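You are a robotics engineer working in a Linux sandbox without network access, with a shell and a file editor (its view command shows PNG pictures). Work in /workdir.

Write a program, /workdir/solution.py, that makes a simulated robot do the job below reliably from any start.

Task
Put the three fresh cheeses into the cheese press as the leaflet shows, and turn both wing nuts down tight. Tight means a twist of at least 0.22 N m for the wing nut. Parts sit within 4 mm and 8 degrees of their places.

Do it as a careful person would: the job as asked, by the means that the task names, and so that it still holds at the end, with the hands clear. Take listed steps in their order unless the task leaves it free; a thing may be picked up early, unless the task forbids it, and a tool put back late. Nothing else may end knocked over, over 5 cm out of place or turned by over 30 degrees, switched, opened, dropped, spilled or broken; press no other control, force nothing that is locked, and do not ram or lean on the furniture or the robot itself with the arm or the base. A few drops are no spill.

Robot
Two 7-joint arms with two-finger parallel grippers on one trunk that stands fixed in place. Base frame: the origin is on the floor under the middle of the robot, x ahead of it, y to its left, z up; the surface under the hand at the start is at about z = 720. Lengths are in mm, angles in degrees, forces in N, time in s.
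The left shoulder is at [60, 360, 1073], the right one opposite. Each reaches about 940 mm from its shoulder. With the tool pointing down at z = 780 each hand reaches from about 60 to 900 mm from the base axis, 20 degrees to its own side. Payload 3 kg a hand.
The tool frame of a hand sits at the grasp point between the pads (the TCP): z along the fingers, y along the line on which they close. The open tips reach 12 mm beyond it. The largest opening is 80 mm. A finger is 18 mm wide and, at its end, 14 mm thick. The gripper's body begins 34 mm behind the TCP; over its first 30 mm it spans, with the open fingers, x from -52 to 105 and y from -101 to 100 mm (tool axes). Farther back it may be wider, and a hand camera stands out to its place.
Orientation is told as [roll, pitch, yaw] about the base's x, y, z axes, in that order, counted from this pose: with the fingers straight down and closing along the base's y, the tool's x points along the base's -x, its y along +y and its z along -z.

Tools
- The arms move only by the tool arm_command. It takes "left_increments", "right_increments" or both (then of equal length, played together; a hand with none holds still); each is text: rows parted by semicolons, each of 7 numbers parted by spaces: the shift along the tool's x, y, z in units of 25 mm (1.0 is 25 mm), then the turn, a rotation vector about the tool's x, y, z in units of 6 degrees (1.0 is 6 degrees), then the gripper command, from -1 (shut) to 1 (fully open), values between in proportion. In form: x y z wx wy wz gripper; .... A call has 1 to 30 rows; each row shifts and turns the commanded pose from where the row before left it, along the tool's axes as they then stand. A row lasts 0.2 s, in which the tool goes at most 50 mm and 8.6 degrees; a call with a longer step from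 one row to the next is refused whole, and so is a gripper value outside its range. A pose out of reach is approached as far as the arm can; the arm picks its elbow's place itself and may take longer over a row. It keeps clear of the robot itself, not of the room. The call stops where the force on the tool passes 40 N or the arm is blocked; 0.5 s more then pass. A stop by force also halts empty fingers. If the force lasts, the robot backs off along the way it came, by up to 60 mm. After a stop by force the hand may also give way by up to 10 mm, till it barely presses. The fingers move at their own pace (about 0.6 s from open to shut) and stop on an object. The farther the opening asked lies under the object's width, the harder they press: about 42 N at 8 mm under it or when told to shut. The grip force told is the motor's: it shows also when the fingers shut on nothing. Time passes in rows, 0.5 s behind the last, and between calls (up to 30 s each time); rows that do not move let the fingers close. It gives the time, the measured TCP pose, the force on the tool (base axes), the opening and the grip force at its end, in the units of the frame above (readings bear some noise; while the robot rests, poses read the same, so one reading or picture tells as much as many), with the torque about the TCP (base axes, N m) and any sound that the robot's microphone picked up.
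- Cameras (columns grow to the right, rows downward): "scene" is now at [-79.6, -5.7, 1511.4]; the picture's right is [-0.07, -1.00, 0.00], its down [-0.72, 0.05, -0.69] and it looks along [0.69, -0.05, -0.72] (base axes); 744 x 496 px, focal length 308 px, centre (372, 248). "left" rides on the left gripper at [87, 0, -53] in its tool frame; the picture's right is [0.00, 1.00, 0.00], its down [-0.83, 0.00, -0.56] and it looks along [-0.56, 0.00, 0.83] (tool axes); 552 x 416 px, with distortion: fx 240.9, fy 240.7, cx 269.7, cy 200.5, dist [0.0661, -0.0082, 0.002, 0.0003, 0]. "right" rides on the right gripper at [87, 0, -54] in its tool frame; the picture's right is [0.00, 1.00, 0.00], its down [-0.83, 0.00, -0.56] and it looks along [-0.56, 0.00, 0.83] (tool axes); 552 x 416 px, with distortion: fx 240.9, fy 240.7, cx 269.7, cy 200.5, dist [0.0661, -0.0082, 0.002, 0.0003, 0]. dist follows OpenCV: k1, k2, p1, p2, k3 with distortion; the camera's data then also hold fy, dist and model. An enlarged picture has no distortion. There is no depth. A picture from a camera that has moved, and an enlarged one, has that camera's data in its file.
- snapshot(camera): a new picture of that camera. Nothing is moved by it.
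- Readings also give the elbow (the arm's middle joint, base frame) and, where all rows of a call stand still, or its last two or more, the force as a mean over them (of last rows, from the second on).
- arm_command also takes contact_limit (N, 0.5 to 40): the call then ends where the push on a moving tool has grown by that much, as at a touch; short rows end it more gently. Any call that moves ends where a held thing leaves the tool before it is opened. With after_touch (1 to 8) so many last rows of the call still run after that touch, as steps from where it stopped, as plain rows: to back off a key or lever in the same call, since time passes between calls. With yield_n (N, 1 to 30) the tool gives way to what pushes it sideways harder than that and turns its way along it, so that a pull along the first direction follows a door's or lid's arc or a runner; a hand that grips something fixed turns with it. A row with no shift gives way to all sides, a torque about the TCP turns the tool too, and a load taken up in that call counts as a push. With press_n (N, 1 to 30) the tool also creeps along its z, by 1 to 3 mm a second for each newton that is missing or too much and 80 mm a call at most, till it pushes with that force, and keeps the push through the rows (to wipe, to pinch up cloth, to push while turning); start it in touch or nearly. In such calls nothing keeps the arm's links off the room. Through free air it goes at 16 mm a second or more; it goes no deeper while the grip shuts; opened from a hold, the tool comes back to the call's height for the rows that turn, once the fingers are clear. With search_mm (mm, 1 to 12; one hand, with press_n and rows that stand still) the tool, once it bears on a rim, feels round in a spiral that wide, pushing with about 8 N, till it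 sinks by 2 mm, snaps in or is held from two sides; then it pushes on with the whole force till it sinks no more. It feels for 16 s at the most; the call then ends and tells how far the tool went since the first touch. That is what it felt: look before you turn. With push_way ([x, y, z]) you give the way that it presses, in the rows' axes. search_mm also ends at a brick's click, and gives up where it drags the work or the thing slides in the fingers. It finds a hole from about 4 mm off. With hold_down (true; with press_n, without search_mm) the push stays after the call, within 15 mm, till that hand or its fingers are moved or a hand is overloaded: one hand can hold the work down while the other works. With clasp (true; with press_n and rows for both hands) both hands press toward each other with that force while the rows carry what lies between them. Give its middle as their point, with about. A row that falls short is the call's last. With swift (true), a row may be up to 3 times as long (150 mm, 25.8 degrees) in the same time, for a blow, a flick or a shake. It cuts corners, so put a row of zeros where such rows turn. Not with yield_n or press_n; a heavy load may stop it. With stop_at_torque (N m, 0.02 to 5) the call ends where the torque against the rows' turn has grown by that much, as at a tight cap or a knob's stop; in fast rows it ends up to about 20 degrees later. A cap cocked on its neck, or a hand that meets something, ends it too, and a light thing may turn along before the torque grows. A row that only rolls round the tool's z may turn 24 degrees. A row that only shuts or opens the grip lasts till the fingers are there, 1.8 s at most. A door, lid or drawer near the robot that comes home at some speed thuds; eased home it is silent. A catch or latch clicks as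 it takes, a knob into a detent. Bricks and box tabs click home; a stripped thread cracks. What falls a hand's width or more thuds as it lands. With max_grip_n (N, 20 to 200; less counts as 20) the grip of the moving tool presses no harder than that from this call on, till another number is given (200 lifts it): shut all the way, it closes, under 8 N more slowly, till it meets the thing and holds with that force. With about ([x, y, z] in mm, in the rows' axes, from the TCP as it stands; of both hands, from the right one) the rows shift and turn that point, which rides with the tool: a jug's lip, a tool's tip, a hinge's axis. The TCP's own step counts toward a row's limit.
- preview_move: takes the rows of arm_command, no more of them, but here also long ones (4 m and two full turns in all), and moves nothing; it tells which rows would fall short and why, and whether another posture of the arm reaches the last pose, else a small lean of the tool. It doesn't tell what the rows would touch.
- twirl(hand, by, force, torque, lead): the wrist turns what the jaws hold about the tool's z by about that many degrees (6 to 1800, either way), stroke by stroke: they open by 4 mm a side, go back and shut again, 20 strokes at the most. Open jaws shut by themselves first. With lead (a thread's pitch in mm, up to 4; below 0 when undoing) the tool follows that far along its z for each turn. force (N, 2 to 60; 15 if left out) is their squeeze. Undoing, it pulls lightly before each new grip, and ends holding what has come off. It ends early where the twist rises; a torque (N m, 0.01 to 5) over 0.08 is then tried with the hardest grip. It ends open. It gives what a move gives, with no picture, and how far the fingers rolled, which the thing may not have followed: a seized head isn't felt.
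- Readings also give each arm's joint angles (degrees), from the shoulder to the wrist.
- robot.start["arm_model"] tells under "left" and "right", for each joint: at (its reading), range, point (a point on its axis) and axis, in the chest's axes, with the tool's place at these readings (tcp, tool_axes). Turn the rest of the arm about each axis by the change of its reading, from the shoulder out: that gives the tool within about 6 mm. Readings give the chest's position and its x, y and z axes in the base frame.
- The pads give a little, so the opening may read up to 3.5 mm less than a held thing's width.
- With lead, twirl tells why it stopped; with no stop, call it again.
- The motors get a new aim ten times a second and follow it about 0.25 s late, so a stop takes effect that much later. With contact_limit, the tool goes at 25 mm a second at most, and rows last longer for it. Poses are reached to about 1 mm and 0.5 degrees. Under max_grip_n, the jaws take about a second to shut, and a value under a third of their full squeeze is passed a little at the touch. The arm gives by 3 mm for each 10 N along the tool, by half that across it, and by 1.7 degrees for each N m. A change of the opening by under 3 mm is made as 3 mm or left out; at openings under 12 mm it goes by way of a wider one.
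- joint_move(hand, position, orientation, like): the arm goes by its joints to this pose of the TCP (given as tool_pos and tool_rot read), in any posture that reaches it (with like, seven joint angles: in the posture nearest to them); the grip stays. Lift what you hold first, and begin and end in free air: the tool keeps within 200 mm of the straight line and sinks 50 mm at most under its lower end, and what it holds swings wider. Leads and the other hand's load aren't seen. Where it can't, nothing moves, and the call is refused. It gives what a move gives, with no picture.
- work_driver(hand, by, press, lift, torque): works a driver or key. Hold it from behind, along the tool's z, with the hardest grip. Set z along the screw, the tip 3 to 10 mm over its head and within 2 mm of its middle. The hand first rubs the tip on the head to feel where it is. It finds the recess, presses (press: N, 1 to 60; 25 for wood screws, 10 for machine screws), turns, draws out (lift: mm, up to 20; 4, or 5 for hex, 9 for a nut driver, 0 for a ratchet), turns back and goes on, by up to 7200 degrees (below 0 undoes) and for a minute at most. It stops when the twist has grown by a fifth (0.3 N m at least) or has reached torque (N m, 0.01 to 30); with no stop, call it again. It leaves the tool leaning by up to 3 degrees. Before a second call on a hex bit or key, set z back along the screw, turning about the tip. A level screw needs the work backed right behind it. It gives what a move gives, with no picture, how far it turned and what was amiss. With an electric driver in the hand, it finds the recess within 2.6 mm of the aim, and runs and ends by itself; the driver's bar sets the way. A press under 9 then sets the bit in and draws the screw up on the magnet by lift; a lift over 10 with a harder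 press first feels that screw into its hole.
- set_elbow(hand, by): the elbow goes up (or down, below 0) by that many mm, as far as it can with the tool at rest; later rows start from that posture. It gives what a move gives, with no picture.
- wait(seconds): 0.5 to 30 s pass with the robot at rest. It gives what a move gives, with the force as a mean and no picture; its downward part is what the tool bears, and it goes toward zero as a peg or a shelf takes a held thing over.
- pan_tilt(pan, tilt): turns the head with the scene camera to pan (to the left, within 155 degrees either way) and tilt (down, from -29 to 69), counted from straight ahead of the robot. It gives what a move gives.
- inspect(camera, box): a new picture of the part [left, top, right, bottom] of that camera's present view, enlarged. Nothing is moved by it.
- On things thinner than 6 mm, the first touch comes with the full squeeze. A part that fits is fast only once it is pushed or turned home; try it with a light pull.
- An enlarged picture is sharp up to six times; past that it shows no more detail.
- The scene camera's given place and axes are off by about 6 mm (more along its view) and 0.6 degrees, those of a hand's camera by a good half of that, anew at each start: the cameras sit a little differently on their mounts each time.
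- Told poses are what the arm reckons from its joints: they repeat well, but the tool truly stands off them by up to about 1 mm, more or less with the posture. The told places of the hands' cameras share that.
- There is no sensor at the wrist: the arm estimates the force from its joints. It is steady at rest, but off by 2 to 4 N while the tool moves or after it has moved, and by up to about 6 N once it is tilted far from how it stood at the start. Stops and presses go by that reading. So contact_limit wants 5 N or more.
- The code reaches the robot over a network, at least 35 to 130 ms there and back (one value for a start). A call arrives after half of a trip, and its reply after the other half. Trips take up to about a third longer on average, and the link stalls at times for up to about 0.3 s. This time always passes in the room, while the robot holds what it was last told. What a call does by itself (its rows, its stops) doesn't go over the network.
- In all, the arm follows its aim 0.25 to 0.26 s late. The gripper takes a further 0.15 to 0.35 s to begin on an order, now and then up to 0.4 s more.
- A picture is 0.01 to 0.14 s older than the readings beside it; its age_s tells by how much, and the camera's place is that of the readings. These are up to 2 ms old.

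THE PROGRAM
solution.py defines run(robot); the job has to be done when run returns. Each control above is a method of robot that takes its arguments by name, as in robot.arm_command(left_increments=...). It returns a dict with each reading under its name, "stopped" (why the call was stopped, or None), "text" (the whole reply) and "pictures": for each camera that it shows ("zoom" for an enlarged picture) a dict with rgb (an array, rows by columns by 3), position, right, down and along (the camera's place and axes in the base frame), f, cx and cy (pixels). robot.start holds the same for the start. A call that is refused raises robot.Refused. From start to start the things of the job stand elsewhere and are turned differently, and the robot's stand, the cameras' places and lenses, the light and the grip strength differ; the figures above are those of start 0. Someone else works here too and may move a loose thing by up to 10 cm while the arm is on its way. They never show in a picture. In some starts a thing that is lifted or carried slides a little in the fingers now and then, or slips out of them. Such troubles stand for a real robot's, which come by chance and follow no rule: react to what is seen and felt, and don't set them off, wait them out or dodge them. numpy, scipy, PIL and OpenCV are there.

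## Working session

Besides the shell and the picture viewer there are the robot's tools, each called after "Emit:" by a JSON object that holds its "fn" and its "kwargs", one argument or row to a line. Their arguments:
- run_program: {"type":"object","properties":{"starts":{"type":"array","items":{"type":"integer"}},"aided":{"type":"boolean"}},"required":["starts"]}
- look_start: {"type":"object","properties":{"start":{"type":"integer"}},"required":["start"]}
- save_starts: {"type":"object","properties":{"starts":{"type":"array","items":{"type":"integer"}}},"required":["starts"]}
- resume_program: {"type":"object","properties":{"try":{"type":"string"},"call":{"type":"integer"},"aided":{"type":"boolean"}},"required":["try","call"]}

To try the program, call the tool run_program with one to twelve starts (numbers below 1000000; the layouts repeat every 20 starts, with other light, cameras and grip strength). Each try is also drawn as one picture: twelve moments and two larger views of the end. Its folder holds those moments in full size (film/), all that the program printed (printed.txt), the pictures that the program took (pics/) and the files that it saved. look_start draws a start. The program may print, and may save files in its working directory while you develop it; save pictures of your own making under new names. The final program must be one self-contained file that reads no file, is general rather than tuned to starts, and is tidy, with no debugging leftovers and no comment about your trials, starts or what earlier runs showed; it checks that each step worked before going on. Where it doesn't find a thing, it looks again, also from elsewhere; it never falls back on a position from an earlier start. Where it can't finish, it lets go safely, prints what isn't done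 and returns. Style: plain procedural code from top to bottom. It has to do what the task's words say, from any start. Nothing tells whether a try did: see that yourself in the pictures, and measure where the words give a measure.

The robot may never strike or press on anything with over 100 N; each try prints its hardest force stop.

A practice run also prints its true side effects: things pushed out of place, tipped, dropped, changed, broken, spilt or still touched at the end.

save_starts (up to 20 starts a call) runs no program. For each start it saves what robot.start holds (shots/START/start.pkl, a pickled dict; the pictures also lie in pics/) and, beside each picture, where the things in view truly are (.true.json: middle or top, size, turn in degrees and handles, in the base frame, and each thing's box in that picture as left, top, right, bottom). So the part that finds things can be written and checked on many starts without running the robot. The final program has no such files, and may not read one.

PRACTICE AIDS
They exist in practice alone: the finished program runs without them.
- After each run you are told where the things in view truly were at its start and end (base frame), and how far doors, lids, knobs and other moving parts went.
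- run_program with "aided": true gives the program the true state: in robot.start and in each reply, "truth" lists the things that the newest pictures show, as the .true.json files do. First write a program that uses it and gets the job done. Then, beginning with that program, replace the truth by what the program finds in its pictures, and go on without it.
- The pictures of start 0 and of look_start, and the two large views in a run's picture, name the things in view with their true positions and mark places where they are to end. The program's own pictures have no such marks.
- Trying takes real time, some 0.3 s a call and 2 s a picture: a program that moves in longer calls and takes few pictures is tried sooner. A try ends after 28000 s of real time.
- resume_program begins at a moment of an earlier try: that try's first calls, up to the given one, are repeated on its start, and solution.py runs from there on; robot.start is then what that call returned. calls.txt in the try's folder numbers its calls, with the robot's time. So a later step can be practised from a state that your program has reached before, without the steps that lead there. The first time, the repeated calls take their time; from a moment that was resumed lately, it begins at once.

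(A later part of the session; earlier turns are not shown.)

```bash
cd /workdir; awk '$1>100 && $1<260' runs/056_start149/notes.txt | cut -c1-230
```

```text
 111.8   joint_move right [-54. -27.  33. 150.  18.  54. -35.] -> [-28. -23.   7. 151.   3.  52. -23.] [430.0, -500.0, 1019.4] 1.5s
 111.8 choose ->('board', 0) left beam at [648. -39. 742.] lean 0 hold [-1.  0. 14.] 6 w 33 sw 0,-6 roll -11 cpu 35
 118.5 examine beam #23 0.66 d [ 0.5  0.1 -0. ] [0.4 0.1 0.1] ERR [ 1.   0.7 -0. ] tilt 0.4/0
 120.1 examine beam #24 0.68 d [ 0.8  0.5 -0. ] [-0.1  0.   0. ] ERR [ 1.8  1.2 -0. ] tilt 0.3/0
 126.5 reach_for [ 0.6  0.8 -0.5] F [1.9, -1.2, 1.1]
 129.5 grip 31.7 27.8
 131.1 fit_load #25 0.71 d [ 0.3 -0.1  1.3] [-0.5  0.1  0.3] ERR [0.8 1.1 0.2] tilt 5.3/4
 133.9 fit_load #27 0.70 d [0.2 0.  0.1] [0.1 0.  0.1] ERR [0.8 1.5 0.9] tilt 0.3/1
 133.9 line_up sw 0,-0 roll -9
 140.3 SAVE draw_bed_near__92 call 92
 140.3 real 248
 140.3 SAVE put_in_mould_-78.0_92 call 92
 140.3 real 248
 140.3 choose ->('bed', 0) left mould at [710. 365. 731.] lean 0 hold [ 0.  0. 52.] 25 w 60 sw -21,-14 roll -12 cpu 38
 147.7 examine mould #29 0.89 d [-0.3  2.2 -0.8] [0.2 0.1 0. ] ERR [ 0.3  2.7 -0. ] tilt 0.2/0
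 149.4 examine mould #30 0.84 d [-0.3 -0.6  0.1] [-0.  0.  0.] ERR [0.  2.1 0.1] tilt 0.1/0
 155.6 reach_for [ 0.  -0.3  0.1] F [3.6, -2.7, 1.4]
 158.6 grip 59.0 28.2
 160.2 fit_load #31 0.82 d [0.2 0.5 0.1] [ 0.1 -0.1  0. ] ERR [-0.1  2.2  0.4] tilt 0.1/0
 165.4   STOP arm_command stopped in row 13 (left hand): the force on the tool passed its limit at 40 N (the readings are from after the
 173.9 fit_load #32 0.68 d [-0.9  0.4 13.2] [ 1.   1.3 -0.4] ERR [-0.4  1.6 -0.8] tilt 1.7/3
 173.9 fit_base bed 0.69 d [-0.2  1.3 -0. ] [0. 0. 0.] ERR [  0.3   1.8 -56. ] tilt 0.0/0
 178.2 fit_load #33 0.62 d [0.4 0.1 0.2] [-0.1 -0.2  0. ] ERR [-0.   2.3 -0.4] tilt 0.1/1
 178.2 fit_base bed 0.76 d [ 0.2  0.2 -0. ] [ 0. -0.  0.] ERR [  0.6   1.9 -56. ] tilt 0.0/0
 181.9 line_up sw -15,-22 roll 48
 184.1 fit_load #34 0.67 d [-0.6  0.7  0.5] [ 1.   1.1 -0. ] ERR [0.6 2.1 0.2] tilt 1.1/1
 188.7 sits_right True ERR [-0.2  2.1 -0. ] tilt 0.0/0
 188.7 SAVE put_in_mould_78.0_127 call 127
 188.7 real 312
 188.7 choose ->('bed', 0) left mould at [588. 387. 727.] lean 12 hold [ 0.  0. 52.] 12 w 60 sw 5,-2 roll 6 cpu 45
 196.4 examine mould #36 0.88 d [-0.4  0.5 -0.2] [-0.  0. -0.] ERR [0.1 1.3 0.6] tilt 12.0/12
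 197.9 examine mould #37 0.83 d [-0.   0.2 -0.2] [ 0. -0.  0.] ERR [0.1 1.5 0.4] tilt 12.1/12
 204.4 reach_for [ 0.3 -0.8 -0.6] F [0.3, -1.8, 3.3]
 207.4 grip 59.5 28.0
 209.0 fit_load #38 0.81 d [0.7 0.5 0.4] [ 0.3 -0.1  0.1] ERR [-0.4  1.4  1. ] tilt 12.1/12
 218.6 fit_load #39 0.81 d [ 0.9  1.9 -0.3] [ 0.1 -0.1 -0. ] ERR [1.9 2.1 0.2] tilt 0.3/0
 218.6 fit_base bed 0.73 d [ 1.2  0.4 -0. ] [-0. -0.  0.] ERR [  1.7   2.3 -56. ] tilt 0.0/0
 222.1 line_up sw 8,-8 roll -68
 224.1 fit_load #40 0.79 d [-0.2 -0.1  0.2] [-0.  0.  0.] ERR [1.4 2.4 0.8] tilt 0.3/0
 228.9 sits_right True ERR [ 0.6  2.2 -0. ] tilt 0.0/0
 228.9 SAVE put_in_mould_0.0_156 call 156
 228.9 real 349
 228.9 choose ->('bed', 0) left mould at [623. 260. 731.] lean 0 hold [ 0.  0. 52.] 12 w 60 sw -10,-7 roll 1 cpu 48
 236.0 PRINT put the middle mould in: a mould is not where it was
 236.0 SAVE recover_1_160 call 160
 236.0 real 357
 246.7 find_again mould missing []
 246.7 SAVE put_in_mould_0.0_166 call 166
 246.7 real 365
 246.7 choose ->('bed', 0) left mould at [677. 208. 731.] lean 0 hold [ 0.  0. 52.] 12 w 60 sw -10,-7 roll 0 cpu 51
 255.1 examine mould #44 0.88 d [-1.   1.2 -0.7] [0.2 0.3 0. ] ERR [-0.4  1.9 -0. ] tilt 0.0/0
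 256.6 examine mould #45 0.90 d [-0.  -0.1  0.2] [ 0.  -0.1 -0. ] ERR [-0.5  1.9  0.2] tilt 0.1/0
```

```bash
cd /workdir; grep -h "passed its limit" runs/*/notes.txt | grep -oE "limit at [0-9]+ N" | sort | uniq -c; grep -l "passed its limit" runs/*/notes.txt; ls runs/056_start149; awk '$1>110 && $1<160' runs/056_start144/notes.txt | cut -c1-200;  awk '$1>1100' runs/056_start145/notes.txt | cut -c1-200
```

```text
     11 limit at 40 N
      1 limit at 42 N
      4 limit at 46 N
      2 limit at 50 N
      1 limit at 52 N
runs/039_start63/notes.txt
runs/044_start77/notes.txt
runs/046_start74/notes.txt
runs/047_start74/notes.txt
runs/048_start74/notes.txt
runs/051_start121/notes.txt
runs/051_start132/notes.txt
runs/052_start120/notes.txt
runs/052_start77/notes.txt
runs/056_start149/notes.txt
calls.txt
clear_beam_away__65.pkl
draw_bed_near__92.pkl
film
film.png
log.pkl
notes.txt
pics
printed.txt
put_in_beam_384.pkl
put_in_cheese_-78.0_194.pkl
put_in_cheese_0.0_262.pkl
put_in_cheese_78.0_228.pkl
put_in_follower_-78.0_295.pkl
put_in_follower_0.0_355.pkl
put_in_follower_78.0_326.pkl
put_in_mould_-78.0_92.pkl
put_in_mould_0.0_156.pkl
put_in_mould_0.0_166.pkl
put_in_mould_78.0_127.pkl
recover_1_160.pkl
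solution.py
start_nut_-128.0_422.pkl
start_nut_128.0_578.pkl
tighten__720.pkl
 116.2 examine beam #23 0.72 d [-1.7 -0.7 -0. ] [ 0.2  0.1 -0.8] ERR [-2.5 -1.1 -0. ] tilt 0.2/0
 118.0 examine beam #24 0.75 d [ 0.2  0.  -0. ] [-0.1 -0.1  0.1] ERR [-2.3 -1.1 -0. ] tilt 0.1/0
 123.9 reach_for [0.4 0.1 0.1] F [-0.5, -0.1, 0.6]
 126.9 grip 31.7 36.0
 128.5 fit_load #25 0.58 d [-0.2 -0.3  7.2] [-1.9 -0.   0.4] ERR [ 0.1 -0.9  6.6] tilt 1.8/0
 136.3 fit_load #27 0.52 d [1.8 4.4 6.5] [-8.7  0.2  2.3] ERR [ 1.3  5.  13.2] tilt 9.1/1
 136.3 line_up sw 11,-0 roll -40
 143.4 SAVE draw_bed_near__89 call 89
 143.4 real 282
 156.7 fit_base bed 0.62 d [ 1.9  0.5 -0. ] [ 0.   0.  -0.1] ERR [ -0.3  -0.  -56. ] tilt 0.0/0
1104.9 stroke left 120 False h -0.3 [752.4, 85.4, 875.2] F [-2.2, -1.1, -0.9] w 15.9
1115.0   joint_move left [-56. -27.  34. 150.  18.  55. -35.] -> [-28. -23.   7. 151.   4.  52. -23.] [430.0, 499.8, 1019.9] 1.5s
1120.2 see_on_rod 0.76 d [-0.2 -0.6  0.3] [0.  0.  0.2] h 0.1 ERR [-0.6 -1.  -0.9] tilt 0.0/0
1131.7 stroke right 120 False h -0.3 [740.7, -169.3, 875.8] F [3.8, 3.9, -0.8] w 15.9
1146.2 stroke right 120 False h -0.7 [740.7, -171.1, 873.5] F [0.4, -0.1, -0.3] w 15.9
1160.0 see_on_rod 0.76 d [0.5 0.  0.8] [-0.   0.  -0.2] h 0.5 ERR [1.4 0.6 0.5] tilt 0.0/0
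1172.7   STOP arm_command stopped in row 24 (left hand): the torque grew by the amount asked; the commanded pose is now the measured one
1172.7 stroke left 90 True h 0.2 [754.0, 85.0, 874.9] F [-2.6, -1.2, -0.8] w 16.2
1184.3   joint_move left [-45. -25.  24. 150.  12.  53. -30.] -> [-28. -23.   7. 151.   3.  52. -23.] [430.0, 500.2, 1019.6] 1.3s
1191.0 see_on_rod 0.73 d [ 1.2  0.2 -0.4] [ 0.  -0.  -0.4] h -1.1 ERR [ 0.6  0.1 -1.1] tilt 0.0/0
1204.4   STOP arm_command stopped in row 23 (right hand): the torque grew by the amount asked; the commanded pose is now the measured on
1204.4 stroke right 86 True h -1.3 [740.7, -170.9, 872.9] F [-1.8, 1.1, 0.8] w 16.1
1214.7   joint_move right [ 15. -28. -36. 150. -19.  55.  -5.] -> [-27. -23.   6. 151.   3.  52. -23.] [430.1, -499.6, 1020.2] 2.0s
1220.2 see_on_rod 0.79 d [ 0.4 -0.4 -0.2] [-0.  -0.  -7.4] h -0.0 ERR [ 0.8  0.2 -0. ] tilt 0.0/0
1227.2   STOP arm_command stopped in row 5 (left hand): the torque grew by the amount asked; the commanded pose is now the measured one
1227.2 stroke left 13 True h -0.0 [753.4, 85.3, 875.3] F [-2.5, -1.8, 0.2] w 16.9
1240.0 PRINT tighten the nuts: the nut is not seen on its rod
1240.0 SAVE recover_1_772 call 772
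1240.0 real 2400
1247.4 SAVE tighten__775 call 775
1247.4 real 2406
1253.0 see_on_rod 0.73 d [-0.3 -0.   0.1] [  0.    0.  -10.3] h -1.3 ERR [ 0.3 -0.9 -0.3] tilt 0.0/0
1267.5   STOP arm_command stopped in row 23 (right hand): the torque grew by the amount asked; the commanded pose is now the measured on
1267.5 stroke right 88 True h -1.5 [741.7, -170.5, 873.8] F [-1.1, 1.3, 0.0] w 16.8
1280.8 see_on_rod 0.78 d [-0.2 -0.5 -0.1] [-0.  -0.   1.1] h -0.1 ERR [-0.5 -0.3 -0.1] tilt 0.1/0
1287.6   STOP arm_command stopped in row 4 (left hand): the torque grew by the amount asked; the commanded pose is now the measured one
1287.6 stroke left 12 True h -0.1 [753.6, 85.1, 874.5] F [-3.0, -1.8, 4.5] w 16.8
1302.9 see_on_rod 0.76 d [1.6 0.4 0.3] [-0.  -0.   0.7] h -1.2 ERR [ 0.9  0.5 -0.2] tilt 0.0/0
1310.1   STOP arm_command stopped in row 5 (right hand): the torque grew by the amount asked; the commanded pose is now the measured one
1310.1 stroke right 14 True h -1.3 [742.5, -170.5, 874.0] F [0.8, 0.6, 0.1] w 16.6
1319.2 PRINT The press is filled and both nuts are tight.
1319.2 cpu 105 calls 803 pics 150
1319.2 real 2496
```

```bash
cd /workdir; cat src/p4_vision.py src/p5_find.py
```

```text
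# ---------------------------------------------------------------- pictures

FINE, COARSE = (3, 2.5, 2, 1.5, 1.2, 1, 0.8, 0.8), (8, 6, 5, 4, 3, 3)


def told_pose(picture):
    pose, axes = shift(picture["position"]), [picture[axis] for axis in ("right", "down", "along")]
    pose[:3, :3] = Rotation.from_matrix(np.transpose(axes)).as_matrix()
    return pose


def make_view(picture, pose):
    """A picture with its camera's pose, made ready for finding edges."""
    light = np.sqrt(picture["rgb"].astype(np.float32) + 2)
    light *= 10 / np.median(light)
    smooth = cv2.GaussianBlur(light, (0, 0), 1.2)
    slopes = [cv2.Sobel(smooth, cv2.CV_32F, *axis, scale=1 / 8) for axis in ((1, 0), (0, 1))]
    return SimpleNamespace(pose=pose, eye=pose[:3, 3], f=picture["f"], rgb=picture["rgb"], light=light, slopes=slopes,
                           centre=np.array([picture["cx"], picture["cy"]]) - 0.5,
                           size=np.array(light.shape[1::-1]), hands=[], maps={})


def picture_of(camera, point, radius):
    """An enlarged picture of what lies within a radius of a point."""
    lens = world.lens[camera]
    carrier = tool(camera) if camera in HANDS else np.eye(4)
    local = apply(inv(carrier @ world.mount[camera]), point)
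    slope = local[:2] / max(local[2], 1)
    square, (k1, k2) = slope @ slope, lens.get("dist", (0, 0))[:2]
    pixel = np.array([lens["cx"], lens["cy"]]) + lens["f"] * slope * (1 + k1 * square + k2 * square ** 2)
    size = lens["size"]
    half = size * np.clip(lens["f"] * radius * np.sqrt(1 + square) / max(local[2], 1) / size[1], 1 / 14, 0.5)
    pixel = np.clip(pixel, half, size - half)
    box = [int(round(value)) for value in (*pixel - half, *pixel + half)]
    picture = command("inspect", camera=camera, box=box)["pictures"]["zoom"]
    view = make_view(picture, told_pose(picture) @ world.correction[camera])
    view.hands = [(inv(tool(hand)), opening(hand)) for hand in HANDS]
    return view


def project(view, points):
    local = (points - view.eye) @ view.pose[:3, :3]
    return local[..., :2] / np.maximum(local[..., 2:], 1) * view.f + view.centre


def on_level(view, pixel, height):
    """The point at a height that shows at a pixel."""
    sight = view.pose[:3, :3] @ np.append((pixel - view.centre) / view.f, 1)
    return view.eye + sight * (height - view.eye[2]) / sight[2]


def in_picture(view, pixels, margin=3):
    return ((pixels > margin) & (pixels < view.size - margin)).all(-1)


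def sample(image, pixels):
    pixels = pixels.astype(np.float32)
    return cv2.remap(image, pixels[..., 0], pixels[..., 1], cv2.INTER_LINEAR, borderMode=cv2.BORDER_REPLICATE)


def facing_edges(kind, pose, view):
    """The edges of a shape that the shape itself does not hide, in its own frame."""
    eye = apply(inv(pose), view.eye)
    edges = shape_edges(kind, eye)
    steps = np.r_[0.4, 0.8, 1.5:12:1.5, 12:(30 if kind == "nut" else 70):2.5]
    rays = edges[:, None, :3] + unit(eye - edges[:, None, :3]) * steps[:, None]
    return edges[shape_gap(kind, rays).min(1) > -0.1]


def unhidden(points, view, ignore=()):
    """Which points neither a known thing nor a hand hides."""
    rays = points[:, None] + unit(view.eye - points[:, None]) * np.r_[1:30:2, 30:110:4, 110:200:8][:, None]
    short = norm(rays - points[:, None], axis=-1) < norm(view.eye - points, axis=-1)[:, None] - 35
    hidden = np.zeros(rays.shape[:2], bool)
    for thing in world.things:
        if thing.kind != "board" and not any(thing is other for other in ignore):
            near = norm(rays - middle(thing.kind, thing.pose), axis=-1) < RADIUS[thing.kind] + 2
            hidden[near] |= gap_to(thing, rays[near]) < 0.6
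    for frame, width in view.hands:
        local = apply(frame, rays)
        near = short & (box_gap(local, (-55, -105, -260), (112, 105, 14)) < 0)
        if near.any():
            boxes = (*finger_boxes(width), *BODY_BOXES)
            hidden[near] |= np.min([box_gap(local[near], *box) for box in boxes], axis=0) < 1
    return ~hidden.any(1)


def seen_edges(kind, pose, view, ignore=()):
    edges = facing_edges(kind, pose, view)
    edges = edges[in_picture(view, project(view, apply(pose, edges[:, :3])))]
    return edges[unhidden(apply(pose, edges[:, :3]), view, ignore)]


def edge_offsets(view, pixels, normals, span):
    """How many pixels along its normal the best edge lies from each pixel, and how clear it is."""
    steps = np.arange(-span - 1, span + 2.0)
    spots = pixels[:, None] + normals[:, None] * steps[:, None]
    dx, dy = (sample(slope, spots) for slope in view.slopes)
    nx, ny = normals[:, None, None, 0], normals[:, None, None, 1]
    power = np.sqrt(np.maximum(((dx * nx + dy * ny) ** 2 - 2 * (dx * ny - dy * nx) ** 2).sum(-1), 0))
    peaks = (power[:, 1:-1] >= power[:, :-2]) & (power[:, 1:-1] > power[:, 2:])
    merit = peaks * np.sqrt(power[:, 1:-1]) * np.exp(-1.5 * (steps[1:-1] / span) ** 2)
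    peak = merit.argmax(1) + 1
    before, top, after = (power[np.arange(len(peak)), peak + i] for i in (-1, 0, 1))
    offsets = steps[peak] + np.clip(0.5 * (before - after) / np.minimum(before - 2 * top + after, -1e-6), -0.5, 0.5)
    return offsets, (merit.max(1) > 0) * (top > 0.05) * top / (top + 0.1)


def edge_errors(view, pose, edges, span):
    """For each edge point: its miss in mm, how that changes as the point moves, and its weight."""
    points = apply(pose, edges[:, :3])
    pixels = project(view, points)
    along = unit(project(view, points + 0.1 * edges[:, 3:] @ pose[:3, :3].T) - pixels)
    normals = along @ [[0, 1], [-1, 0]]
    rates = np.stack([((project(view, points + 0.1 * axis) - pixels) * normals).sum(1) * 10 for axis in (X, Y, Z)], 1)
    scale = np.maximum(norm(rates, axis=1), 1e-6)
    offsets, weights = edge_offsets(view, pixels, normals, max(2, int(round(span * np.median(scale)))))
    return points, offsets / scale, rates / scale[:, None], weights


def fit_edges(edges_for, pose, pivot, views, spread, spans, axes=np.eye(4)):
    """Moves a pose until its edges lie on those of the pictures.

    spread tells how far the pose may be off: shifts along the axes, then turns about them at the pivot.
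    Returns the pose and the share of its edges that the pictures bear out.
    """
    start, change, frame = pose, np.zeros(6), np.kron(np.eye(2), axes[:3, :3])
    stiffness = frame @ np.diag(0.1 / np.square(spread)) @ frame.T
    for index, span in enumerate(spans):
        if index % 3 == 0:
            edges = [edges_for(pose, view) for view in views]
        parts = [edge_errors(view, pose, seen, span) for view, seen in zip(views, edges) if len(seen) > 5]
        if not parts:
            return start, 0.0
        points, misses, rates, weights = (np.concatenate(part) for part in zip(*parts))
        rates = np.c_[rates, np.radians(np.cross(points - pivot - change[:3], rates))]
        step = np.zeros(6)
        for _ in range(6):
            trust = weights ** 2 / (1 + ((misses - rates @ step) / (span / 4)) ** 2)
            step = np.linalg.solve(rates.T @ (rates * trust[:, None]) + stiffness,
                                   rates.T @ (trust * misses) - stiffness @ change)
        pose = shift(step[:3]) @ turn_about(pivot + change[:3], step[3:]) @ pose
        change += step
    agreed = np.minimum(1.6 * weights, 1) * np.exp(-((misses - rates @ step) / (0.6 * spans[-1])) ** 2)
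    return pose, agreed.sum() / (len(agreed) + 10)


def best(fits):
    """Of several (pose, score), the one with the highest score."""
    return max(fits, key=lambda fit: fit[1], default=(np.eye(4), 0.0))


def level(slide_by, turn_by):
    """The spread of a thing that stands level at a known height."""
    return slide_by, slide_by, 0.001, 0.001, 0.001, turn_by


def refine(kind, pose, views, spread=(4, 4, 4, 10, 10, 10), ignore=(), spans=FINE, axes=np.eye(4)):
    return fit_edges(lambda at, view: seen_edges(kind, at, view, ignore), pose, middle(kind, pose),
                     views, spread, spans, axes)


def edge_maps(view, shrink):
    """Where a shrunk picture has edges, in each of twelve directions, and where it has small brassy patches."""
    if shrink not in view.maps:
        small = cv2.resize(view.light, None, fx=1 / shrink, fy=1 / shrink, interpolation=cv2.INTER_AREA)
        small = cv2.GaussianBlur(small, (0, 0), 0.8)
        dx, dy = (cv2.Sobel(small, cv2.CV_32F, *axis, scale=1 / 8) for axis in ((1, 0), (0, 1)))
        xx, xy, yy = (cv2.GaussianBlur((a * b).sum(-1), (0, 0), 1.0) for a, b in ((dx, dx), (dx, dy), (dy, dy)))
        maps = []
        for angle in np.arange(12) * np.pi / 12:
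            across = (xx + yy) / 2 - (xx - yy) / 2 * np.cos(2 * angle) - xy * np.sin(2 * angle)
            power = np.sqrt(np.maximum(across - 5 * (xx + yy - across), 0))
            power = (power / (power + 0.15)).astype(np.float32)
            power = cv2.dilate(power, np.ones((3, 3), np.uint8)) / 2 + power / 2
            maps.append(power - 0.7 * cv2.GaussianBlur(power, (0, 0), 6))
        warmth = cv2.GaussianBlur(2 * np.log(small[..., 0] / small[..., 2]), (0, 0), 0.8)
        patch = cv2.morphologyEx(warmth, cv2.MORPH_TOPHAT, cv2.getStructuringElement(cv2.MORPH_ELLIPSE, (27, 27)))
        view.maps[shrink] = np.array(maps + [np.minimum(patch / 0.3, 1) * (warmth > 0.65)], np.float32)
    return view.maps[shrink]


def slide(kind, poses, view, reach, grain=1.0):
    """Slides the edges of each pose over the picture; returns (match, pose) with the best first."""
    centre = middle(kind, poses[0])
    scale = view.f / max(apply(inv(view.pose), centre)[2], 1)
    shrink = max(1.0, round(2 * scale * grain) / 2)
    square = centre + reach * np.array([X + Y, X - Y, Y - X, -X - Y])
    half = np.ceil(np.ptp(project(view, square), axis=0) / 2 / shrink).astype(int).clip(1, 150)
    maps = np.pad(edge_maps(view, shrink), ((0, 0), (2 * half[1],) * 2, (2 * half[0],) * 2))
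    windows = np.lib.stride_tricks.sliding_window_view(maps, 2 * half[::-1] + 1, axis=(1, 2))

    def response(layers, pixels):
        spots = np.round((pixels + 0.5) / shrink - 0.5).astype(int) + half
        inside = ((spots >= 0) & (spots < windows.shape[2:0:-1])).all(1)
        return windows[layers[inside], spots[inside, 1], spots[inside, 0]].sum(0) / (len(pixels) + 10)

    matches = []
    for pose in poses:
        edges = facing_edges(kind, pose, view)
        edges = edges[::len(edges) // 90 + 1]
        pixels = project(view, apply(pose, edges[:, :3]))
        along = project(view, apply(pose, edges[:, :3] + 0.1 * edges[:, 3:])) - pixels
        total = response(np.round(np.arctan2(along[:, 1], along[:, 0]) * 12 / np.pi).astype(int) % 12, pixels)
        if kind == "nut":
            pixels = project(view, apply(pose, inner_points(kind)[::2]))
            total = 0.6 * total + 0.35 * response(np.full(len(pixels), 12), pixels)
        peak = np.array(np.unravel_index(total.argmax(), total.shape))[::-1] - half
        centre = middle(kind, pose)
        found = on_level(view, project(view, centre) + peak * shrink, centre[2])
        matches.append((total.max(), shift(found - centre) @ pose))
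    return sorted(matches, key=lambda match: -match[0])


def calibrate(hand):
    """Finds how the hand's camera truly sits, from the edges of the fingers."""
    views = []
    for width, spots in ((80, ((50, 34), (-50, 34))), (45, ((0, 48),)), (10, ((0, 30),))):
        set_jaws(hand, width)
        for y, radius in spots:
            view = picture_of(hand, apply(tool(hand), (0, y, -8)), radius)
            view.pose = world.mount[hand]
            view.eye, view.edges = view.pose[:3, 3], finger_edges(opening(hand))
            views.append(view)

    def edges_for(pose, view):
        return view.edges[in_picture(view, project(view, apply(pose, view.edges[:, :3])))]

    fits = [fit_edges(edges_for, shift(start), views[0].eye, views, (4, 4, 4, 0.25, 0.25, 0.25),
                      (3, 3, 2, 1.5, 1, 0.7, 0.5, 0.5, 0.4))
            for start in (0 * X, *(3 * np.array(corner) for corner in product((1, -1), repeat=3)))]
    pose, _ = best(fits)
    world.correction[hand] = inv(world.mount[hand]) @ inv(pose) @ world.mount[hand]


def look(hand, point, radius, distance, direction=Z):
    """Brings the hand's camera to look at a point from about a direction, and takes the picture."""
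    sight = apply(turn(-22 * Y), Z)
    inward = unit((SHOULDER[hand] - point) * (1, 1, 0))
    _, yaw_now, _ = attitude(hand, tool(hand))
    options = []
    for pull, farther in product((0, 0.25, 0.5, 0.9), (0, 50)):
        way = unit(unit(direction) + pull * inward)
        for yaw in range(0, 360, 20):
            pose = turn(yaw * Z) @ DOWN
            pose = turn(turn_between(apply(pose, sight), -way)) @ pose
            pose = shift(point + (distance + farther) * way) @ pose @ shift(-world.mount[hand][:3, 3])
            swing, yaw, _ = attitude(hand, pose)
            options.append((3 * pull + farther / 50 + abs(yaw - yaw_now) / 300, pose, norm(swing)))
    ranked = []
    for cost, pose, swing in sorted(options, key=lambda option: option[0] + (option[2] / 50) ** 2):
        if len(ranked) < 12:
            cost += pose_cost(hand, pose, opening(hand), finger_room=20)
            ranked += [(cost, pose)] * bool(np.isfinite(cost))
    for _, pose in sorted(ranked, key=lambda option: option[0]):
        if in_reach(hand, route(hand, pose)):
            travel(hand, pose)
            return picture_of(hand, point, radius)
    raise Trouble(f"the {hand} hand finds no place to look from")


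def begin(robot):
    """Sets up what is known before anything is seen: the cameras, and roughly where the table is."""
    world.robot, world.reading, world.things = robot, robot.start, []
    world.jaws = {hand: 80.0 for hand in HANDS}
    world.table = 720.0
    world.middle = shift((770, 0, world.table))
    world.lost_at = world.middle[:3, 3]
    world.lens, world.mount, world.correction = {}, {}, {}
    for camera in (*HANDS, "scene"):
        picture = command("snapshot", camera=camera)["pictures"][camera]
        world.lens[camera] = dict(picture, rgb=None, size=np.array(picture["rgb"].shape[1::-1]))
        world.mount[camera] = inv(tool(camera) if camera in HANDS else np.eye(4)) @ told_pose(picture)
        world.correction[camera] = np.eye(4)


# ---------------------------------------------------------------- finding things

PARTS = {"mould": 3, "cheese": 3, "follower": 3, "nut": 2}
BLUE_TO_RED = {"mould": (0.84, 1.8), "cheese": (0.62, 1.2), "follower": (0.3, 0.76), "nut": (0.1, 0.56)}


@lru_cache(maxsize=None)
def stances(kind, fallen=False):
    """The ways in which a thing may rest, with its middle over the origin."""
    if kind == "nut":
        usual, rare = ((90, 0), (90, 20), (90, -20), (125, 0), (0, 0)), ((180, 0), (65, 0), (90, 45), (90, -45))
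        turns = [turn(yaw * Z) @ turn(tip * X) @ turn(roll * Z)
                 for yaw in range(0, 360, 15) for tip, roll in (rare if fallen else usual)]
    elif kind in ("bed", "board", "leaflet"):
        turns = [turn(yaw * Z) for yaw in np.arange(-20, 21, 2.0)]
    elif kind == "beam":
        turns = [turn(yaw * Z) for yaw in np.arange(-90, 90, 1.5) if fallen == (abs(yaw) > 16)]
    elif fallen:
        tips = {"mould": (90,), "cheese": (90,), "follower": (115,)}[kind]
        turns = [turn(tip * bearing(yaw)) for tip in tips for yaw in range(0, 360, 15)] + [turn(180 * X)]
    else:
        turns = [np.eye(4)] + [turn(tip * bearing(yaw)) for tip, step in ((11, 45), (21, 30))
                               for yaw in range(0, 360, step)]
    foot = {"bed": 10, "beam": 22, "board": 0, "leaflet": 0, "nut": 3}.get(kind, 6)
    return [shift((foot + HEIGHT[kind] / 2) * Z) @ rotation @ shift(-HEIGHT[kind] / 2 * Z) for rotation in turns]


def right_colour(kind, pose, view):
    """Whether the picture is as blue, relative to red, as the part should be."""
    colours = sample(view.rgb, project(view, apply(pose, inner_points(kind)))[None])[0] + 1.0
    least, most = BLUE_TO_RED.get(kind, (0, np.inf))
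    return least < np.median(colours[:, 2] / colours[:, 0]) < most


def scan(kind, poses, view, centre, extent, cell=50.0, grain=1.0, floor=0.0):
    """The best matches of a shape's poses over a stretch of the table, one for each place."""
    matches = []
    for offset in product(*(np.arange(-np.ceil(half / cell - 0.5), half / cell + 0.5) * cell for half in extent)):
        spot = shift((*centre[:2] + offset, world.table + floor))
        if in_picture(view, project(view, middle(kind, spot @ poses[0])), -10):
            matches += slide(kind, [spot @ pose for pose in poses], view, 0.55 * cell, grain)[:1]
    distinct = []
    for match in sorted(matches, key=lambda match: -match[0]):
        if all(norm(middle(kind, match[1]) - middle(kind, other[1])) > 12 for other in distinct):
            distinct.append(match)
    return distinct


def best_fit(kind, poses, views, reach, spread=(4, 4, 4, 8, 8, 8), ignore=(), tries=4, grain=1.0):
    """Of the poses that match the first view best within reach, the one that all views bear out best."""
    fits = []
    for _, pose in slide(kind, poses, views[0], reach, grain)[:tries]:
        if len(views) > 1:
            pose, _ = refine(kind, pose, views[:1], spread, ignore, (3, 2, 1.5))
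        pose, score = refine(kind, pose, views, spread, ignore)
        upturned = kind in ("mould", "follower") and lean(pose) > 135
        fits.append((pose, score * right_colour(kind, pose, views[0]) * (1 - 0.25 * upturned)))
    return best(fits)


def resting_at(kind, point, fallen=False, floor=0.0):
    turns = stances(kind) + stances(kind, True) * fallen
    return [shift((*point[:2], world.table + floor)) @ stance for stance in turns]


def sightings(kind, views, half, fallen, floor=0.0):
    """Places around the first view's spot where a part of this kind may lie, as (merit, pose)."""
    view, found = views[0], []
    rough = stances(kind)[::5 if kind == "nut" else 1] + stances(kind, True)[::4 if kind == "nut" else 2] * fallen
    for match, pose in scan(kind, rough, view, view.spot, (half, half), floor=floor)[:10]:
        if match > 0.2 and right_colour(kind, pose, view) and not taken(kind, pose):
            pose, score = best_fit(kind, resting_at(kind, middle(kind, pose), fallen, floor), views, 14, tries=3)
            whole = len(seen_edges(kind, pose, view)) / len(facing_edges(kind, pose, view))
            found.append((match + score * np.sqrt(whole), pose))
    return found


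def taken(kind, pose):
    """Whether a known part already stands there, or the place lies behind the leaflet's foot."""
    centre = middle(kind, pose)
    rivals = [thing for thing in world.things if thing.kind == kind or thing.kind in PARTS and not thing.placed]
    for rival in rivals:
        if norm(middle(rival.kind, rival.pose) - centre) < 0.6 * (RADIUS[kind] + RADIUS[rival.kind]):
            return True
    return any(gap_to(leaflet, centre) < 8 for leaflet in things_of("leaflet"))


def search(kind, view, centre, extent, tries=2):
    """The best fit of a long thing anywhere in a stretch of the table."""
    matches = scan(kind, stances(kind), view, np.array(centre), extent, 80, 1.4)[:tries]
    return best(refine(kind, pose, [view], level(10, 3), spans=COARSE) for _, pose in matches)


def overviews():
    """Pictures of the middle of the table: from the head, then from each hand."""
    centre = np.array([720.0, 0, world.table + 40])
    yield picture_of("scene", centre, 330)
    for hand in HANDS:
        yield look(hand, centre, 330, 420, np.array([-0.6, 0.3 * SIDE[hand], 1]))
        park(hand)


def bed_views(bed):
    """Two pictures of each half of the bed, by the hand on that side."""
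    views = []
    for hand in HANDS:
        side = SIDE[hand]
        park(OTHER[hand])
        views.append(look(hand, apply(bed, (-55, 60 * side, 30)), 130, 300, np.array([-0.3, 0.2 * side, 1])))
        views.append(look(hand, apply(bed, (0, 80 * side, 70)), 95, 260, np.array([-0.7, 0.5 * side, 1])))
    return views


def fit_bed(rough, views, reach):
    ignore = things_of("bed")
    pose = slide("bed", [rough @ turn(yaw * Z) for yaw in range(-6, 7)], views[0], reach)[0][1]
    return best(refine("bed", pose @ shift((x, y, 0)), views, level(4, 2), ignore)
                for x, y in product((0, -5, 5), repeat=2))


def find_press():
    """Finds the bed, the beam, the board under them and the leaflet behind them."""
    for overview in overviews():
        rough, score = search("bed", overview, (770, 0), (140, 220))
        if score > 0.35:
            views = bed_views(rough)
            bed, score = fit_bed(rough, views, 40)
            if score > 0.2:
                break
    else:
        raise Trouble("the bed of the press is not in sight")
    world.things = [make_thing("bed", bed)]
    aim = turn_about(overview.eye, turn_between(unit(bed[:3, 3] - overview.eye), unit(rough[:3, 3] - overview.eye)))
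    seen, _ = fit_edges(lambda at, view: facing_edges("bed", at, view), aim @ bed, overview.eye, [overview],
                        (4, 4, 4, 0.6, 0.6, 0.6), COARSE)
    overview.pose = bed @ inv(seen) @ overview.pose
    overview.eye = overview.pose[:3, 3]
    beam, _ = search("beam", overview, apply(bed, -120 * X), (100, 100))
    beam, score = best(refine("beam", beam @ shift(y * Y), views[::2], level(4, 2)) for y in range(-12, 13, 4))
    if score < 0.2:
        raise Trouble("the beam is not in sight")
    world.middle = shift((0, 0, world.table - beam[2, 3])) @ beam @ shift(72 * X)
    world.things += [make_thing("beam", beam), make_thing("board", world.middle)]
    for hand in HANDS:
        park(hand)
    behind = picture_of("scene", np.array([950.0, -150, world.table + 130]), 330)
    leaflet, score = search("leaflet", behind, (1030, -150), (120, 280), 3)
    if score < 0.35:
        leaflet = shift((0, 0, world.table - bed[2, 3])) @ bed @ shift(190 * X)
    world.things.append(make_thing("leaflet", leaflet))


def find_bed_again():
    """Measures the bed anew; what sits in it has gone along."""
    bed = the("bed")
    pose, score = fit_bed(bed.pose, bed_views(bed.pose), 30)
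    if score < 0.2:
        rough, _ = search("bed", picture_of("scene", bed.pose[:3, 3], 330), bed.pose[:2, 3], (120, 120))
        pose, score = fit_bed(rough, bed_views(rough), 40)
    if score < 0.2:
        raise Trouble("the bed of the press is not in sight")
    move_bed(pose)


def find_beam(point):
    """Looks from both sides for the beam, however it lies around a point, and then closely at its ends."""
    spot, views = np.array([*point[:2], world.table + 30]), []
    for hand in HANDS:
        park(OTHER[hand])
        views.append(look(hand, spot, 260, 380, np.array([-0.4, 0.3 * SIDE[hand], 1])))
    poses = stances("beam") + stances("beam", True)[::2]
    rough, _ = best(refine("beam", pose, views, (10, 10, 10, 3, 0.1, 3), spans=COARSE, axes=pose)
                    for view, floor in product(views, (-16, 30, 95))
                    for _, pose in scan("beam", poses, view, spot, (100, 100), 70, 1.4, floor)[:5])
    views = [view for y in RODS for view in look_twice(apply(rough, (0, 0.85 * y, 9)), 65, 210)]
    flat = [shift((*rough[:2, 3], world.table + floor)) @ turn(heading(rough[:3, 0]) * Z) for floor in (0, 10, 22)]
    askew, score = best(refine("beam", shift(up * Z) @ rough @ turn(tip * X), views, (4, 4, 4, 3, 4, 2), axes=rough)
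                        for up, tip in product((0, -6, 6), (0, 3, -3)))
    pose, score = best([(askew, score - 0.06)] + [refine("beam", start, views, level(4, 2)) for start in flat])
    if score < 0.38:
        raise Trouble("the beam is not in sight")
    world.things.append(make_thing("beam", respin("beam", pose, pose)))


def move_bed(pose):
    change = pose @ inv(the("bed").pose)
    for thing in world.things:
        if thing.placed or thing.kind == "bed":
            thing.pose = change @ thing.pose


def missing():
    return [kind for kind in PARTS if len(things_of(kind)) < PARTS[kind]]


def take_stock(views, fallen, least):
    """Adds the missing parts that these pictures show."""
    for kind in missing():
        found = [sighting for view in views for sighting in sightings(kind, [view], 125, fallen)]
        for merit, pose in sorted(found, key=lambda sighting: -sighting[0]):
            if merit > least and kind in missing() and not taken(kind, pose):
                world.things.append(make_thing(kind, respin(kind, pose, pose)))


def tile(spot):
    hand = nearer_hand(spot)
    park(OTHER[hand])
    view = look(hand, spot, 135, 320)
    view.spot = spot
    return view


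def survey():
    """Looks over the board and the table around it until all parts are found."""
    spots = [(-90, 440), (90, 440), (90, 230), (-90, 230), (-120, 0),
             (-90, -230), (90, -230), (90, -440), (-90, -440)]
    views = [tile(apply(world.middle, (x, y, 25))) for x, y in spots]
    board = the("board")
    board.pose, _ = refine("board", board.pose, views, level(4, 1))
    take_stock(views, False, 0.72)
    take_stock(views, True, 0.62)


def find_on_press(kind, point):
    """Looks from two sides for a part that may have dropped into a seat, or onto the press at any height."""
    spot = np.array([*point[:2], world.table + 80])
    views, found = look_twice(spot, 115, 280), []
    for y in RECESSES if kind in SEAT else ():
        pose = the("bed").pose @ shift((0, y, SEAT[kind]))
        if not taken(kind, pose):
            pose, score = refine(kind, pose, views, (2, 2, 2, 4, 4, 4))
            found.append((0.35 + score, pose))
    for pair, floor in product((views, views[::-1]), range(35, 156, 20)):
        pair[0].spot = spot
        found += sightings(kind, pair, 75, True, floor)
    merit, pose = max(found, key=lambda sighting: sighting[0], default=(0, None))
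    if merit > 0.8:
        world.things.append(make_thing(kind, respin(kind, pose, pose)))


def over_bed(point, margin=0):
    return (np.abs(apply(inv(the("bed").pose), point)[:2]) < (48 + margin, 148 + margin)).all()


def find_again(kind, point):
    """Looks for a missing part around the place where it was, and then everywhere."""
    spot, bed = np.array([*point[:2], world.table + 25]), the("bed").pose
    if over_bed(spot, 15):
        find_on_press(kind, apply(bed, np.clip(apply(inv(bed), spot)[1], -100, 100) * Y))
    for offset in (0 * X, -90 * X + 90 * Y, -90 * X - 90 * Y, 90 * X):
        if kind in missing():
            take_stock([tile(spot + offset)], True, 0.66)
    if kind in missing():
        survey()
    for y in (-80, 80):
        if kind in missing():
            find_on_press(kind, apply(bed, y * Y))


def respin(kind, pose, like):
    """Of the poses in which a shape looks the same, the one nearest to another pose."""
    if kind in ("cheese", "beam") and pose[:3, 2] @ (Z - 0.5 * X + 0.2 * like[:3, 2]) < 0:
        pose = pose @ turn_about(HEIGHT[kind] / 2 * Z, 180 * X)
    spin = heading((inv(pose) @ like)[:3, 0])
    return pose @ turn((180 * round(spin / 180) if kind in ("beam", "nut") else spin) * Z)


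def drop_to_rest(kind, pose):
    """How far a part is over the table or the board, wherever it comes nearest."""
    points = apply(inv(the("board").pose), apply(pose, fixed_edges(kind)[:, :3]))
    over = ((points[:, None, :2] > BOARD_BOXES[:, 0, :2] + 1.5) & (points[:, None, :2] < BOARD_BOXES[:, 1, :2] - 1.5))
    return (points[:, 2] - (over.all(2) * BOARD_BOXES[:, 1, 2]).max(1)).min()


def examine(thing, views):
    """Measures from close by how a loose part lies."""
    kind, centre = thing.kind, middle(thing.kind, thing.pose)
    known = kind == "beam" or kind == "nut" and len(views) == 1
    spread = (2, 2, 0.1, 0.5, 0.5, 2) if known else (4, 4, 4, 8, 8, 8)
    pose, score = refine(kind, thing.pose, views, spread, [thing])
    if not known and (score < 0.6 or len(views) > 1):
        floor = centre[2] - middle(kind, stances(kind)[0])[2] - world.table
        poses = resting_at(kind, centre, True, floor * (floor > 20))
        pose, score = best([(pose, score), best_fit(kind, poses, views, 20, spread, [thing], 8)])
    if score < (0.36 if known and kind == "nut" else 0.45):
        lose(thing, f"a {kind} is not where it was")
    if kind == "nut" and not known and abs(drop_to_rest(kind, pose)) < 4.5:
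        pose = shift(-drop_to_rest(kind, pose) * Z) @ pose
    thing.pose = respin(kind, pose, thing.pose)


def look_twice(point, radius, distance):
    """Two pictures of a point from either side, by the nearer hand."""
    hand = nearer_hand(point)
    park(OTHER[hand])
    inward = heading(SHOULDER[hand] - point)
    return [look(hand, point, radius, distance, Z + 0.65 * bearing(inward + side)) for side in (50, -50)]


def study(thing):
    radius = RADIUS[thing.kind]
    examine(thing, look_twice(middle(thing.kind, thing.pose), radius + 14, radius + 136))
```

```bash
cd /workdir; for s in 140 141 142 143 144 145 146 147 148 149 150 151; do echo -n "$s: "; awk '/SAVE tighten/{f=1} f && / stroke /{printf "%s%s%s ", substr($3,1,1), $4, ($5=="True"?"!":"")}' runs/056_start$s/notes.txt; echo; done; cat src/dbg.py src/e_m.py; cat dev/lib.py
```

```text
140: r120 r120 l120 l120 r24! l120 l119 r10! l47! r19! l17! 
141: r120 r120 l120 l81! r119 r82! l13! r13! 
142: r120 r120 l120 l120 r119 r36! l9! r15! 
143: r120 r120 l120 l119 r50! l14! r17! 
144: r120 r120 l120 l120 r113! l120 l58! r11! l12! 
145: r120 r120 l120 l120 r120 r120 l90! r86! l13! r88! l12! r14! 
146: r120 r73! l119 l29! r12! l42! r14! l12! 
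147: r120 r120 l120 l120 r120 r119 l120 l120 r5! l80! r17! l10! 
148: r120 r120 l120 l119 r67! l15! r14! 
149: r120 r120 l120 l121 r119 r38! l120 l119 r15! l90! r16! l13! 
150: r120 r120 l96! r21! l25! r14! l18! 
151: r120 r120 l120 l120 r65! l120 l55! r12! l13! 


# ================= development aids
import pickle, time, os
np.set_printoptions(precision=2, suppress=True, linewidth=200)
LOG = []
_T0 = time.process_time()
np.set_printoptions(legacy='1.25')
def note(*a):
    with open('notes.txt', 'a') as f:
        f.write('%6.1f ' % getattr(world, 'reading', {}).get('t', 0) + ' '.join(str(x) for x in a) + '\n')
def fmt(T):
    return '%s ax %s yaw %.1f' % (T[:3, 3].round(1), T[:3, 2].round(3), heading(T[:3, 0]))
def show(h, tag=''):
    r = world.reading
    note(tag, h, r[h+'_tool_pos'], r[h+'_tool_rot'], 'F', r[h+'_wrist_force'], 'M', r[h+'_moment'], 'w', r[h+'_gripper_width'], r[h+'_finger_force'], 'q', np.round(r[h+'_joint angles']))
_command = command
NCALL = [0]
def command(name, **a):
    q0={h:world.reading.get(h+'_joint angles') for h in HANDS}; t0=world.reading.get('t',0)
    r = _command(name, **a)
    NCALL[0] += 1
    if r.get('stopped'): note('  STOP', name, r['stopped'][:110])
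    if name=='joint_move': note('  joint_move',a['hand'],np.round(q0[a['hand']]),'->',np.round(r[a['hand']+'_joint angles']),r[a['hand']+'_tool_pos'],'%.1fs'%(r['t']-t0))
    if name=='arm_command':
        for h in HANDS:
            q=r[h+'_joint angles']
            if h+'_increments' in a and (abs(q[0])>90 or abs(q[2])>70): note('  POSTURE',h,np.round(q),r[h+'_tool_pos'])
        if 'out of reach' in r['text']: note('  SHORT',[l for l in r['text'].split('\n') if 'out of reach' in l][0][:200])
    if 'truth' in r and r.get('pictures'): world.truth = r['truth']
    return r
_make_view = make_view
def make_view(picture, pose):
    v = _make_view(picture, pose); v.raw = {k: picture[k] for k in ('f', 'cx', 'cy')}; return v
_picture_of = picture_of
def picture_of(camera, point, radius):
    v = _picture_of(camera, point, radius)
    v.index = len(LOG)
    LOG.append(dict(v.raw, png=cv2.imencode('.png', v.rgb)[1], pose=v.pose, hands=v.hands, camera=camera, point=np.array(point), radius=radius,
                    truth=getattr(world, 'truth', None), t=world.reading['t'], things=[(t.kind, t.pose.copy(), t.placed, t.hand) for t in world.things], mount=world.mount[camera]))
    return v
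def dump():
    pickle.dump(LOG, open('log.pkl', 'wb'))
    note('cpu', round(time.process_time() - _T0), 'calls', NCALL[0], 'pics', len(LOG))
def true_of(name):
    return [t for t in getattr(world, 'truth', []) if name in t['name']]
NAME={'bed':'bed','beam':'beam','board':'draining','leaflet':'leaflet','mould':'mould','cheese':'fresh','follower':'follower','nut':'nut'}
def terr(kind,pose):
    c=middle(kind,pose); ts=true_of(NAME[kind])
    if not ts: return ''
    t=min(ts,key=lambda t:norm(c[:2]-t['centre'][:2])); return 'ERR %s tilt %.1f/%s'%((c-t['centre']).round(1),lean(pose),t.get('tilt'))
def traced(name, fn):
    f=globals()[name]
    def g(*a,**k):
        pre=fn[0](*a,**k) if isinstance(fn,tuple) else None
        r=f(*a,**k)
        note(name, fn[1](pre,r,*a,**k) if isinstance(fn,tuple) else fn(r,*a,**k))
        return r
    globals()[name]=g
LAST=[0.]
def _keep(name):
    f=globals()[name]
    def g(*a,**k):
        r=f(*a,**k); LAST[0]=r[1]; return r
    globals()[name]=g
_keep('best'); _keep('refine')
def dd(a,b):
    c=inv(a)@b; return '%s %s'%((b-a)[:3,3].round(1),turn_of(b@inv(a)).round(1))
traced('examine',(lambda t,v:t.pose.copy(),lambda p,r,t,v:'%s #%d %.2f d %s %s'%(t.kind,v[0].index,LAST[0],dd(p,t.pose),terr(t.kind,t.pose))))
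traced('fit_load',(lambda h,v:load_of(h).pose.copy(),lambda p,r,h,v:'#%d %.2f d %s %s'%(v[0].index,r,dd(p,load_of(h).pose),terr(load_of(h).kind,load_of(h).pose))))
traced('fit_base',(lambda t,v:t.pose.copy(),lambda p,r,t,v:'%s %.2f d %s %s'%(t.kind,LAST[0],dd(p,t.pose),terr(t.kind,t.pose))))
traced('choose',lambda r,t,p:'%s->%s none cpu %.0f'%(t and t[0].kind,p and (p[0].base.kind,round(lean(p[0].offset))),time.process_time()-_T0) if r is None else '->%s %s %s at %s lean %.0f hold %s %.0f w %s %s cpu %.0f'%((p[0].base.kind,round(lean(p[0].offset))),r[0],r[1].kind,r[1].pose[:3,3].round(),lean(r[1].pose),r[2][:3,3].round(),180-lean(r[2]),r[3],att(r[0],r[1].pose@r[2]),time.process_time()-_T0))
traced('grip',lambda r,h,t,w:'%.1f %.1f'%(opening(h),world.reading[h+'_finger_force']))
traced('line_up',lambda r,h,p,o:att(h,r))
traced('sits_right',lambda r,h,t:'%s %s'%(r,terr(t.kind,t.pose)))
def save(tag):
    pickle.dump(dict(ncall=NCALL[0],**{k:v for k,v in vars(world).items() if k not in('robot','reading')}),open(tag+'.pkl','wb')); note('SAVE',tag,'call',NCALL[0])
def restore(robot,path):
    d=pickle.load(open(path,'rb')); NCALL[0]=d.pop('ncall'); vars(world).update(d); world.robot=robot; world.reading=robot.start
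    for l in world.lens.values():
        if 'size' not in l: l['size']=np.array(l['rgb'].shape[1::-1]); l['rgb']=None
    if 'left_tool_pos' not in robot.start: command('wait',seconds=.5)
def att(h,p):
    s,y,r=attitude(h,p); return 'sw %.0f,%.0f roll %.0f'%(s[0],s[1],r)
traced('fit_rods',(lambda v,s:the('bed').pose.copy(),lambda p,r,v,s:'%.2f d %s'%(r,dd(p,the('bed').pose))))
traced('catch_thread',lambda r,h,p:'%s h %.1f'%(r,over_seat(load_of(h))))
def brief(h):
    r=world.reading; return '%s F %s w %s'%(r[h+'_tool_pos'],r[h+'_wrist_force'],r[h+'_gripper_width'])
traced('stroke',lambda r,h,n,m,s,**k:'%s %.0f %s h %.1f %s'%(h,r[0],r[1],over_seat(n),brief(h)))
traced('see_on_rod',(lambda h,n:n.pose.copy(),lambda p,r,h,n:'%.2f d %s h %.1f %s'%(LAST[0],dd(p,n.pose),over_seat(n),terr('nut',n.pose))))
traced('find_bed_again',(lambda:the('bed').pose.copy(),lambda p,r:'d %s %s beyond %.0f'%(dd(p,the('bed').pose),terr('bed',the('bed').pose),beyond_reach(the('bed').pose))))
traced('find_press',lambda r:'%s beam %s beyond %.0f'%(terr('bed',the('bed').pose),terr('beam',the('beam').pose),beyond_reach(the('bed').pose)))
traced('reach_for',lambda r,h,t,p:'%s F %s'%((tool(h)-p)[:3,3].round(1),world.reading[h+'_wrist_force']))
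traced('feel_for_edge',(lambda h,q:the('board').pose.copy(),lambda p,r,h,q:'d %s now %s true %s'%((the('board').pose-p)[:2,3].round(1),the('board').pose[:2,3].round(1),[t['centre'][:2] for t in true_of('draining')])))
traced('survey',lambda r:'missing %s'%missing())
traced('find_again',lambda r,k,p:'%s missing %s'%(k,missing()))
traced('find_on_press',lambda r,k,p:'%s %s'%(k,[terr(k,t.pose) for t in things_of(k)[-1:]]))
traced('find_beam',lambda r,p:'%.2f %s'%(LAST[0],terr('beam',the('beam').pose)))
_follow=follow
def follow(hand,path,**k):
    n=len(path); a=tool(hand)[:3,3]; r=_follow(hand,path,**k)
    if r and 'left the tool' in r: note('  SLIP',hand,load_of(hand) and load_of(hand).kind,'rows',n,'from',a.round(),'at',tool(hand)[:3,3].round(),'to',path[-1][:3,3].round(),'F',world.reading[hand+'_finger_force'],world.reading['text'][-150:].replace('\n',' ') if 'thud' in world.reading['text'] else '')
    e=world.reading[hand+'_elbow']
    if e[2]<950: note('  LOW ELBOW',hand,e,tool(hand)[:3,3].round())
    return r
_print=print
def print(*a): note('PRINT',*a); _print(*a)
def staged(name):
    f=globals()[name]
    def g(*a):
        tag='%s_%s_%d'%(name,'_'.join(str(x) for x in a),NCALL[0]); save(tag); note('real %.0f'%(time.time()-_W0))
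        return f(*a)
    globals()[name]=g
_W0=time.time()
for _n in ('put_in','start_nut','tighten','recover','draw_bed_near','clear_beam_away'): staged(_n)
_run=run
def run(robot):
    try: _run(robot)
    finally: dump(); note('real %.0f'%(time.time()-_W0))
import glob,pickle,sys
for _f in sorted(glob.glob('/workdir/src/p[0-9]*.py')): exec(compile(open(_f).read(),_f,'exec'))
np.set_printoptions(precision=2,suppress=True,linewidth=200)
world.things=[]; world.table=720.; world.middle=shift((770,0,720))
def rundir(r):
    return sorted(glob.glob(f'/workdir/runs/{r}*'))[0]
def load(r): return pickle.load(open(rundir(r)+'/log.pkl','rb'))
def rgb(p): return cv2.imdecode(p['png'],1)
def toview(p):
    v=make_view(dict(p,rgb=rgb(p)),p['pose']); v.hands=p['hands']; return v
def gain(im): return np.clip(im*(240/np.percentile(im,99.5)),0,255).astype(np.uint8)
def draw(im,v,kind,pose,col=(255,0,255),ignore=()):
    e=facing_edges(kind,pose,v)
    for q in project(v,apply(pose,e[:,:3])):
        if np.abs(q).max()<2000: cv2.circle(im,tuple(int(z) for z in np.round(q*16)),18,col,-1,cv2.LINE_AA,4)
def mont(ims,cols,out='/workdir/a.png',size=(400,300),labels=None):
    o=[cv2.resize(im,size,interpolation=cv2.INTER_AREA) for im in ims]
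    for im,l in zip(o,labels or []): cv2.putText(im,str(l),(4,16),0,.5,(255,255,0),1,cv2.LINE_AA)
    while len(o)%cols: o.append(np.zeros_like(o[0]))
    cv2.imwrite(out,np.vstack([np.hstack(o[i:i+cols]) for i in range(0,len(o),cols)])[:,:,::-1])
def fmt(T): return '%s ax %s yaw %.1f' % (T[:3, 3].round(1), T[:3, 2].round(3), heading(T[:3, 0]))
def state(r,tag):
    d=pickle.load(open(rundir(r)+'/'+tag+'.pkl','rb')); vars(world).update(d)
def fake(L,i):
    "readings as at picture i"
    r={'t':L[i]['t']}
    for h,(fr,w) in zip(HANDS,L[i]['hands']):
        T=inv(fr); r[h+'_tool_pos']=T[:3,3]; r[h+'_tool_rot']=Rotation.from_matrix((T@DOWN)[:3,:3]).as_euler('xyz',degrees=True); r[h+'_gripper_width']=w
    world.reading=r
def att(h,p):
    s,y,r=attitude(h,p); return 'sw %.0f,%.0f roll %.0f'%(s[0],s[1],r)
def first(r,pre):
    fs=sorted(glob.glob(rundir(r)+'/'+pre+'*.pkl'),key=lambda f:int(f[:-4].split('_')[-1])); return fs
def lstate(r,pre,i=0):
    f=first(r,pre)[i]; d=pickle.load(open(f,'rb')); vars(world).update(d)
def offline():
    global in_reach,park
    in_reach=lambda h,g:True
    park=lambda h:None
world.mount={h:shift((87,0,-53)) for h in HANDS}
```

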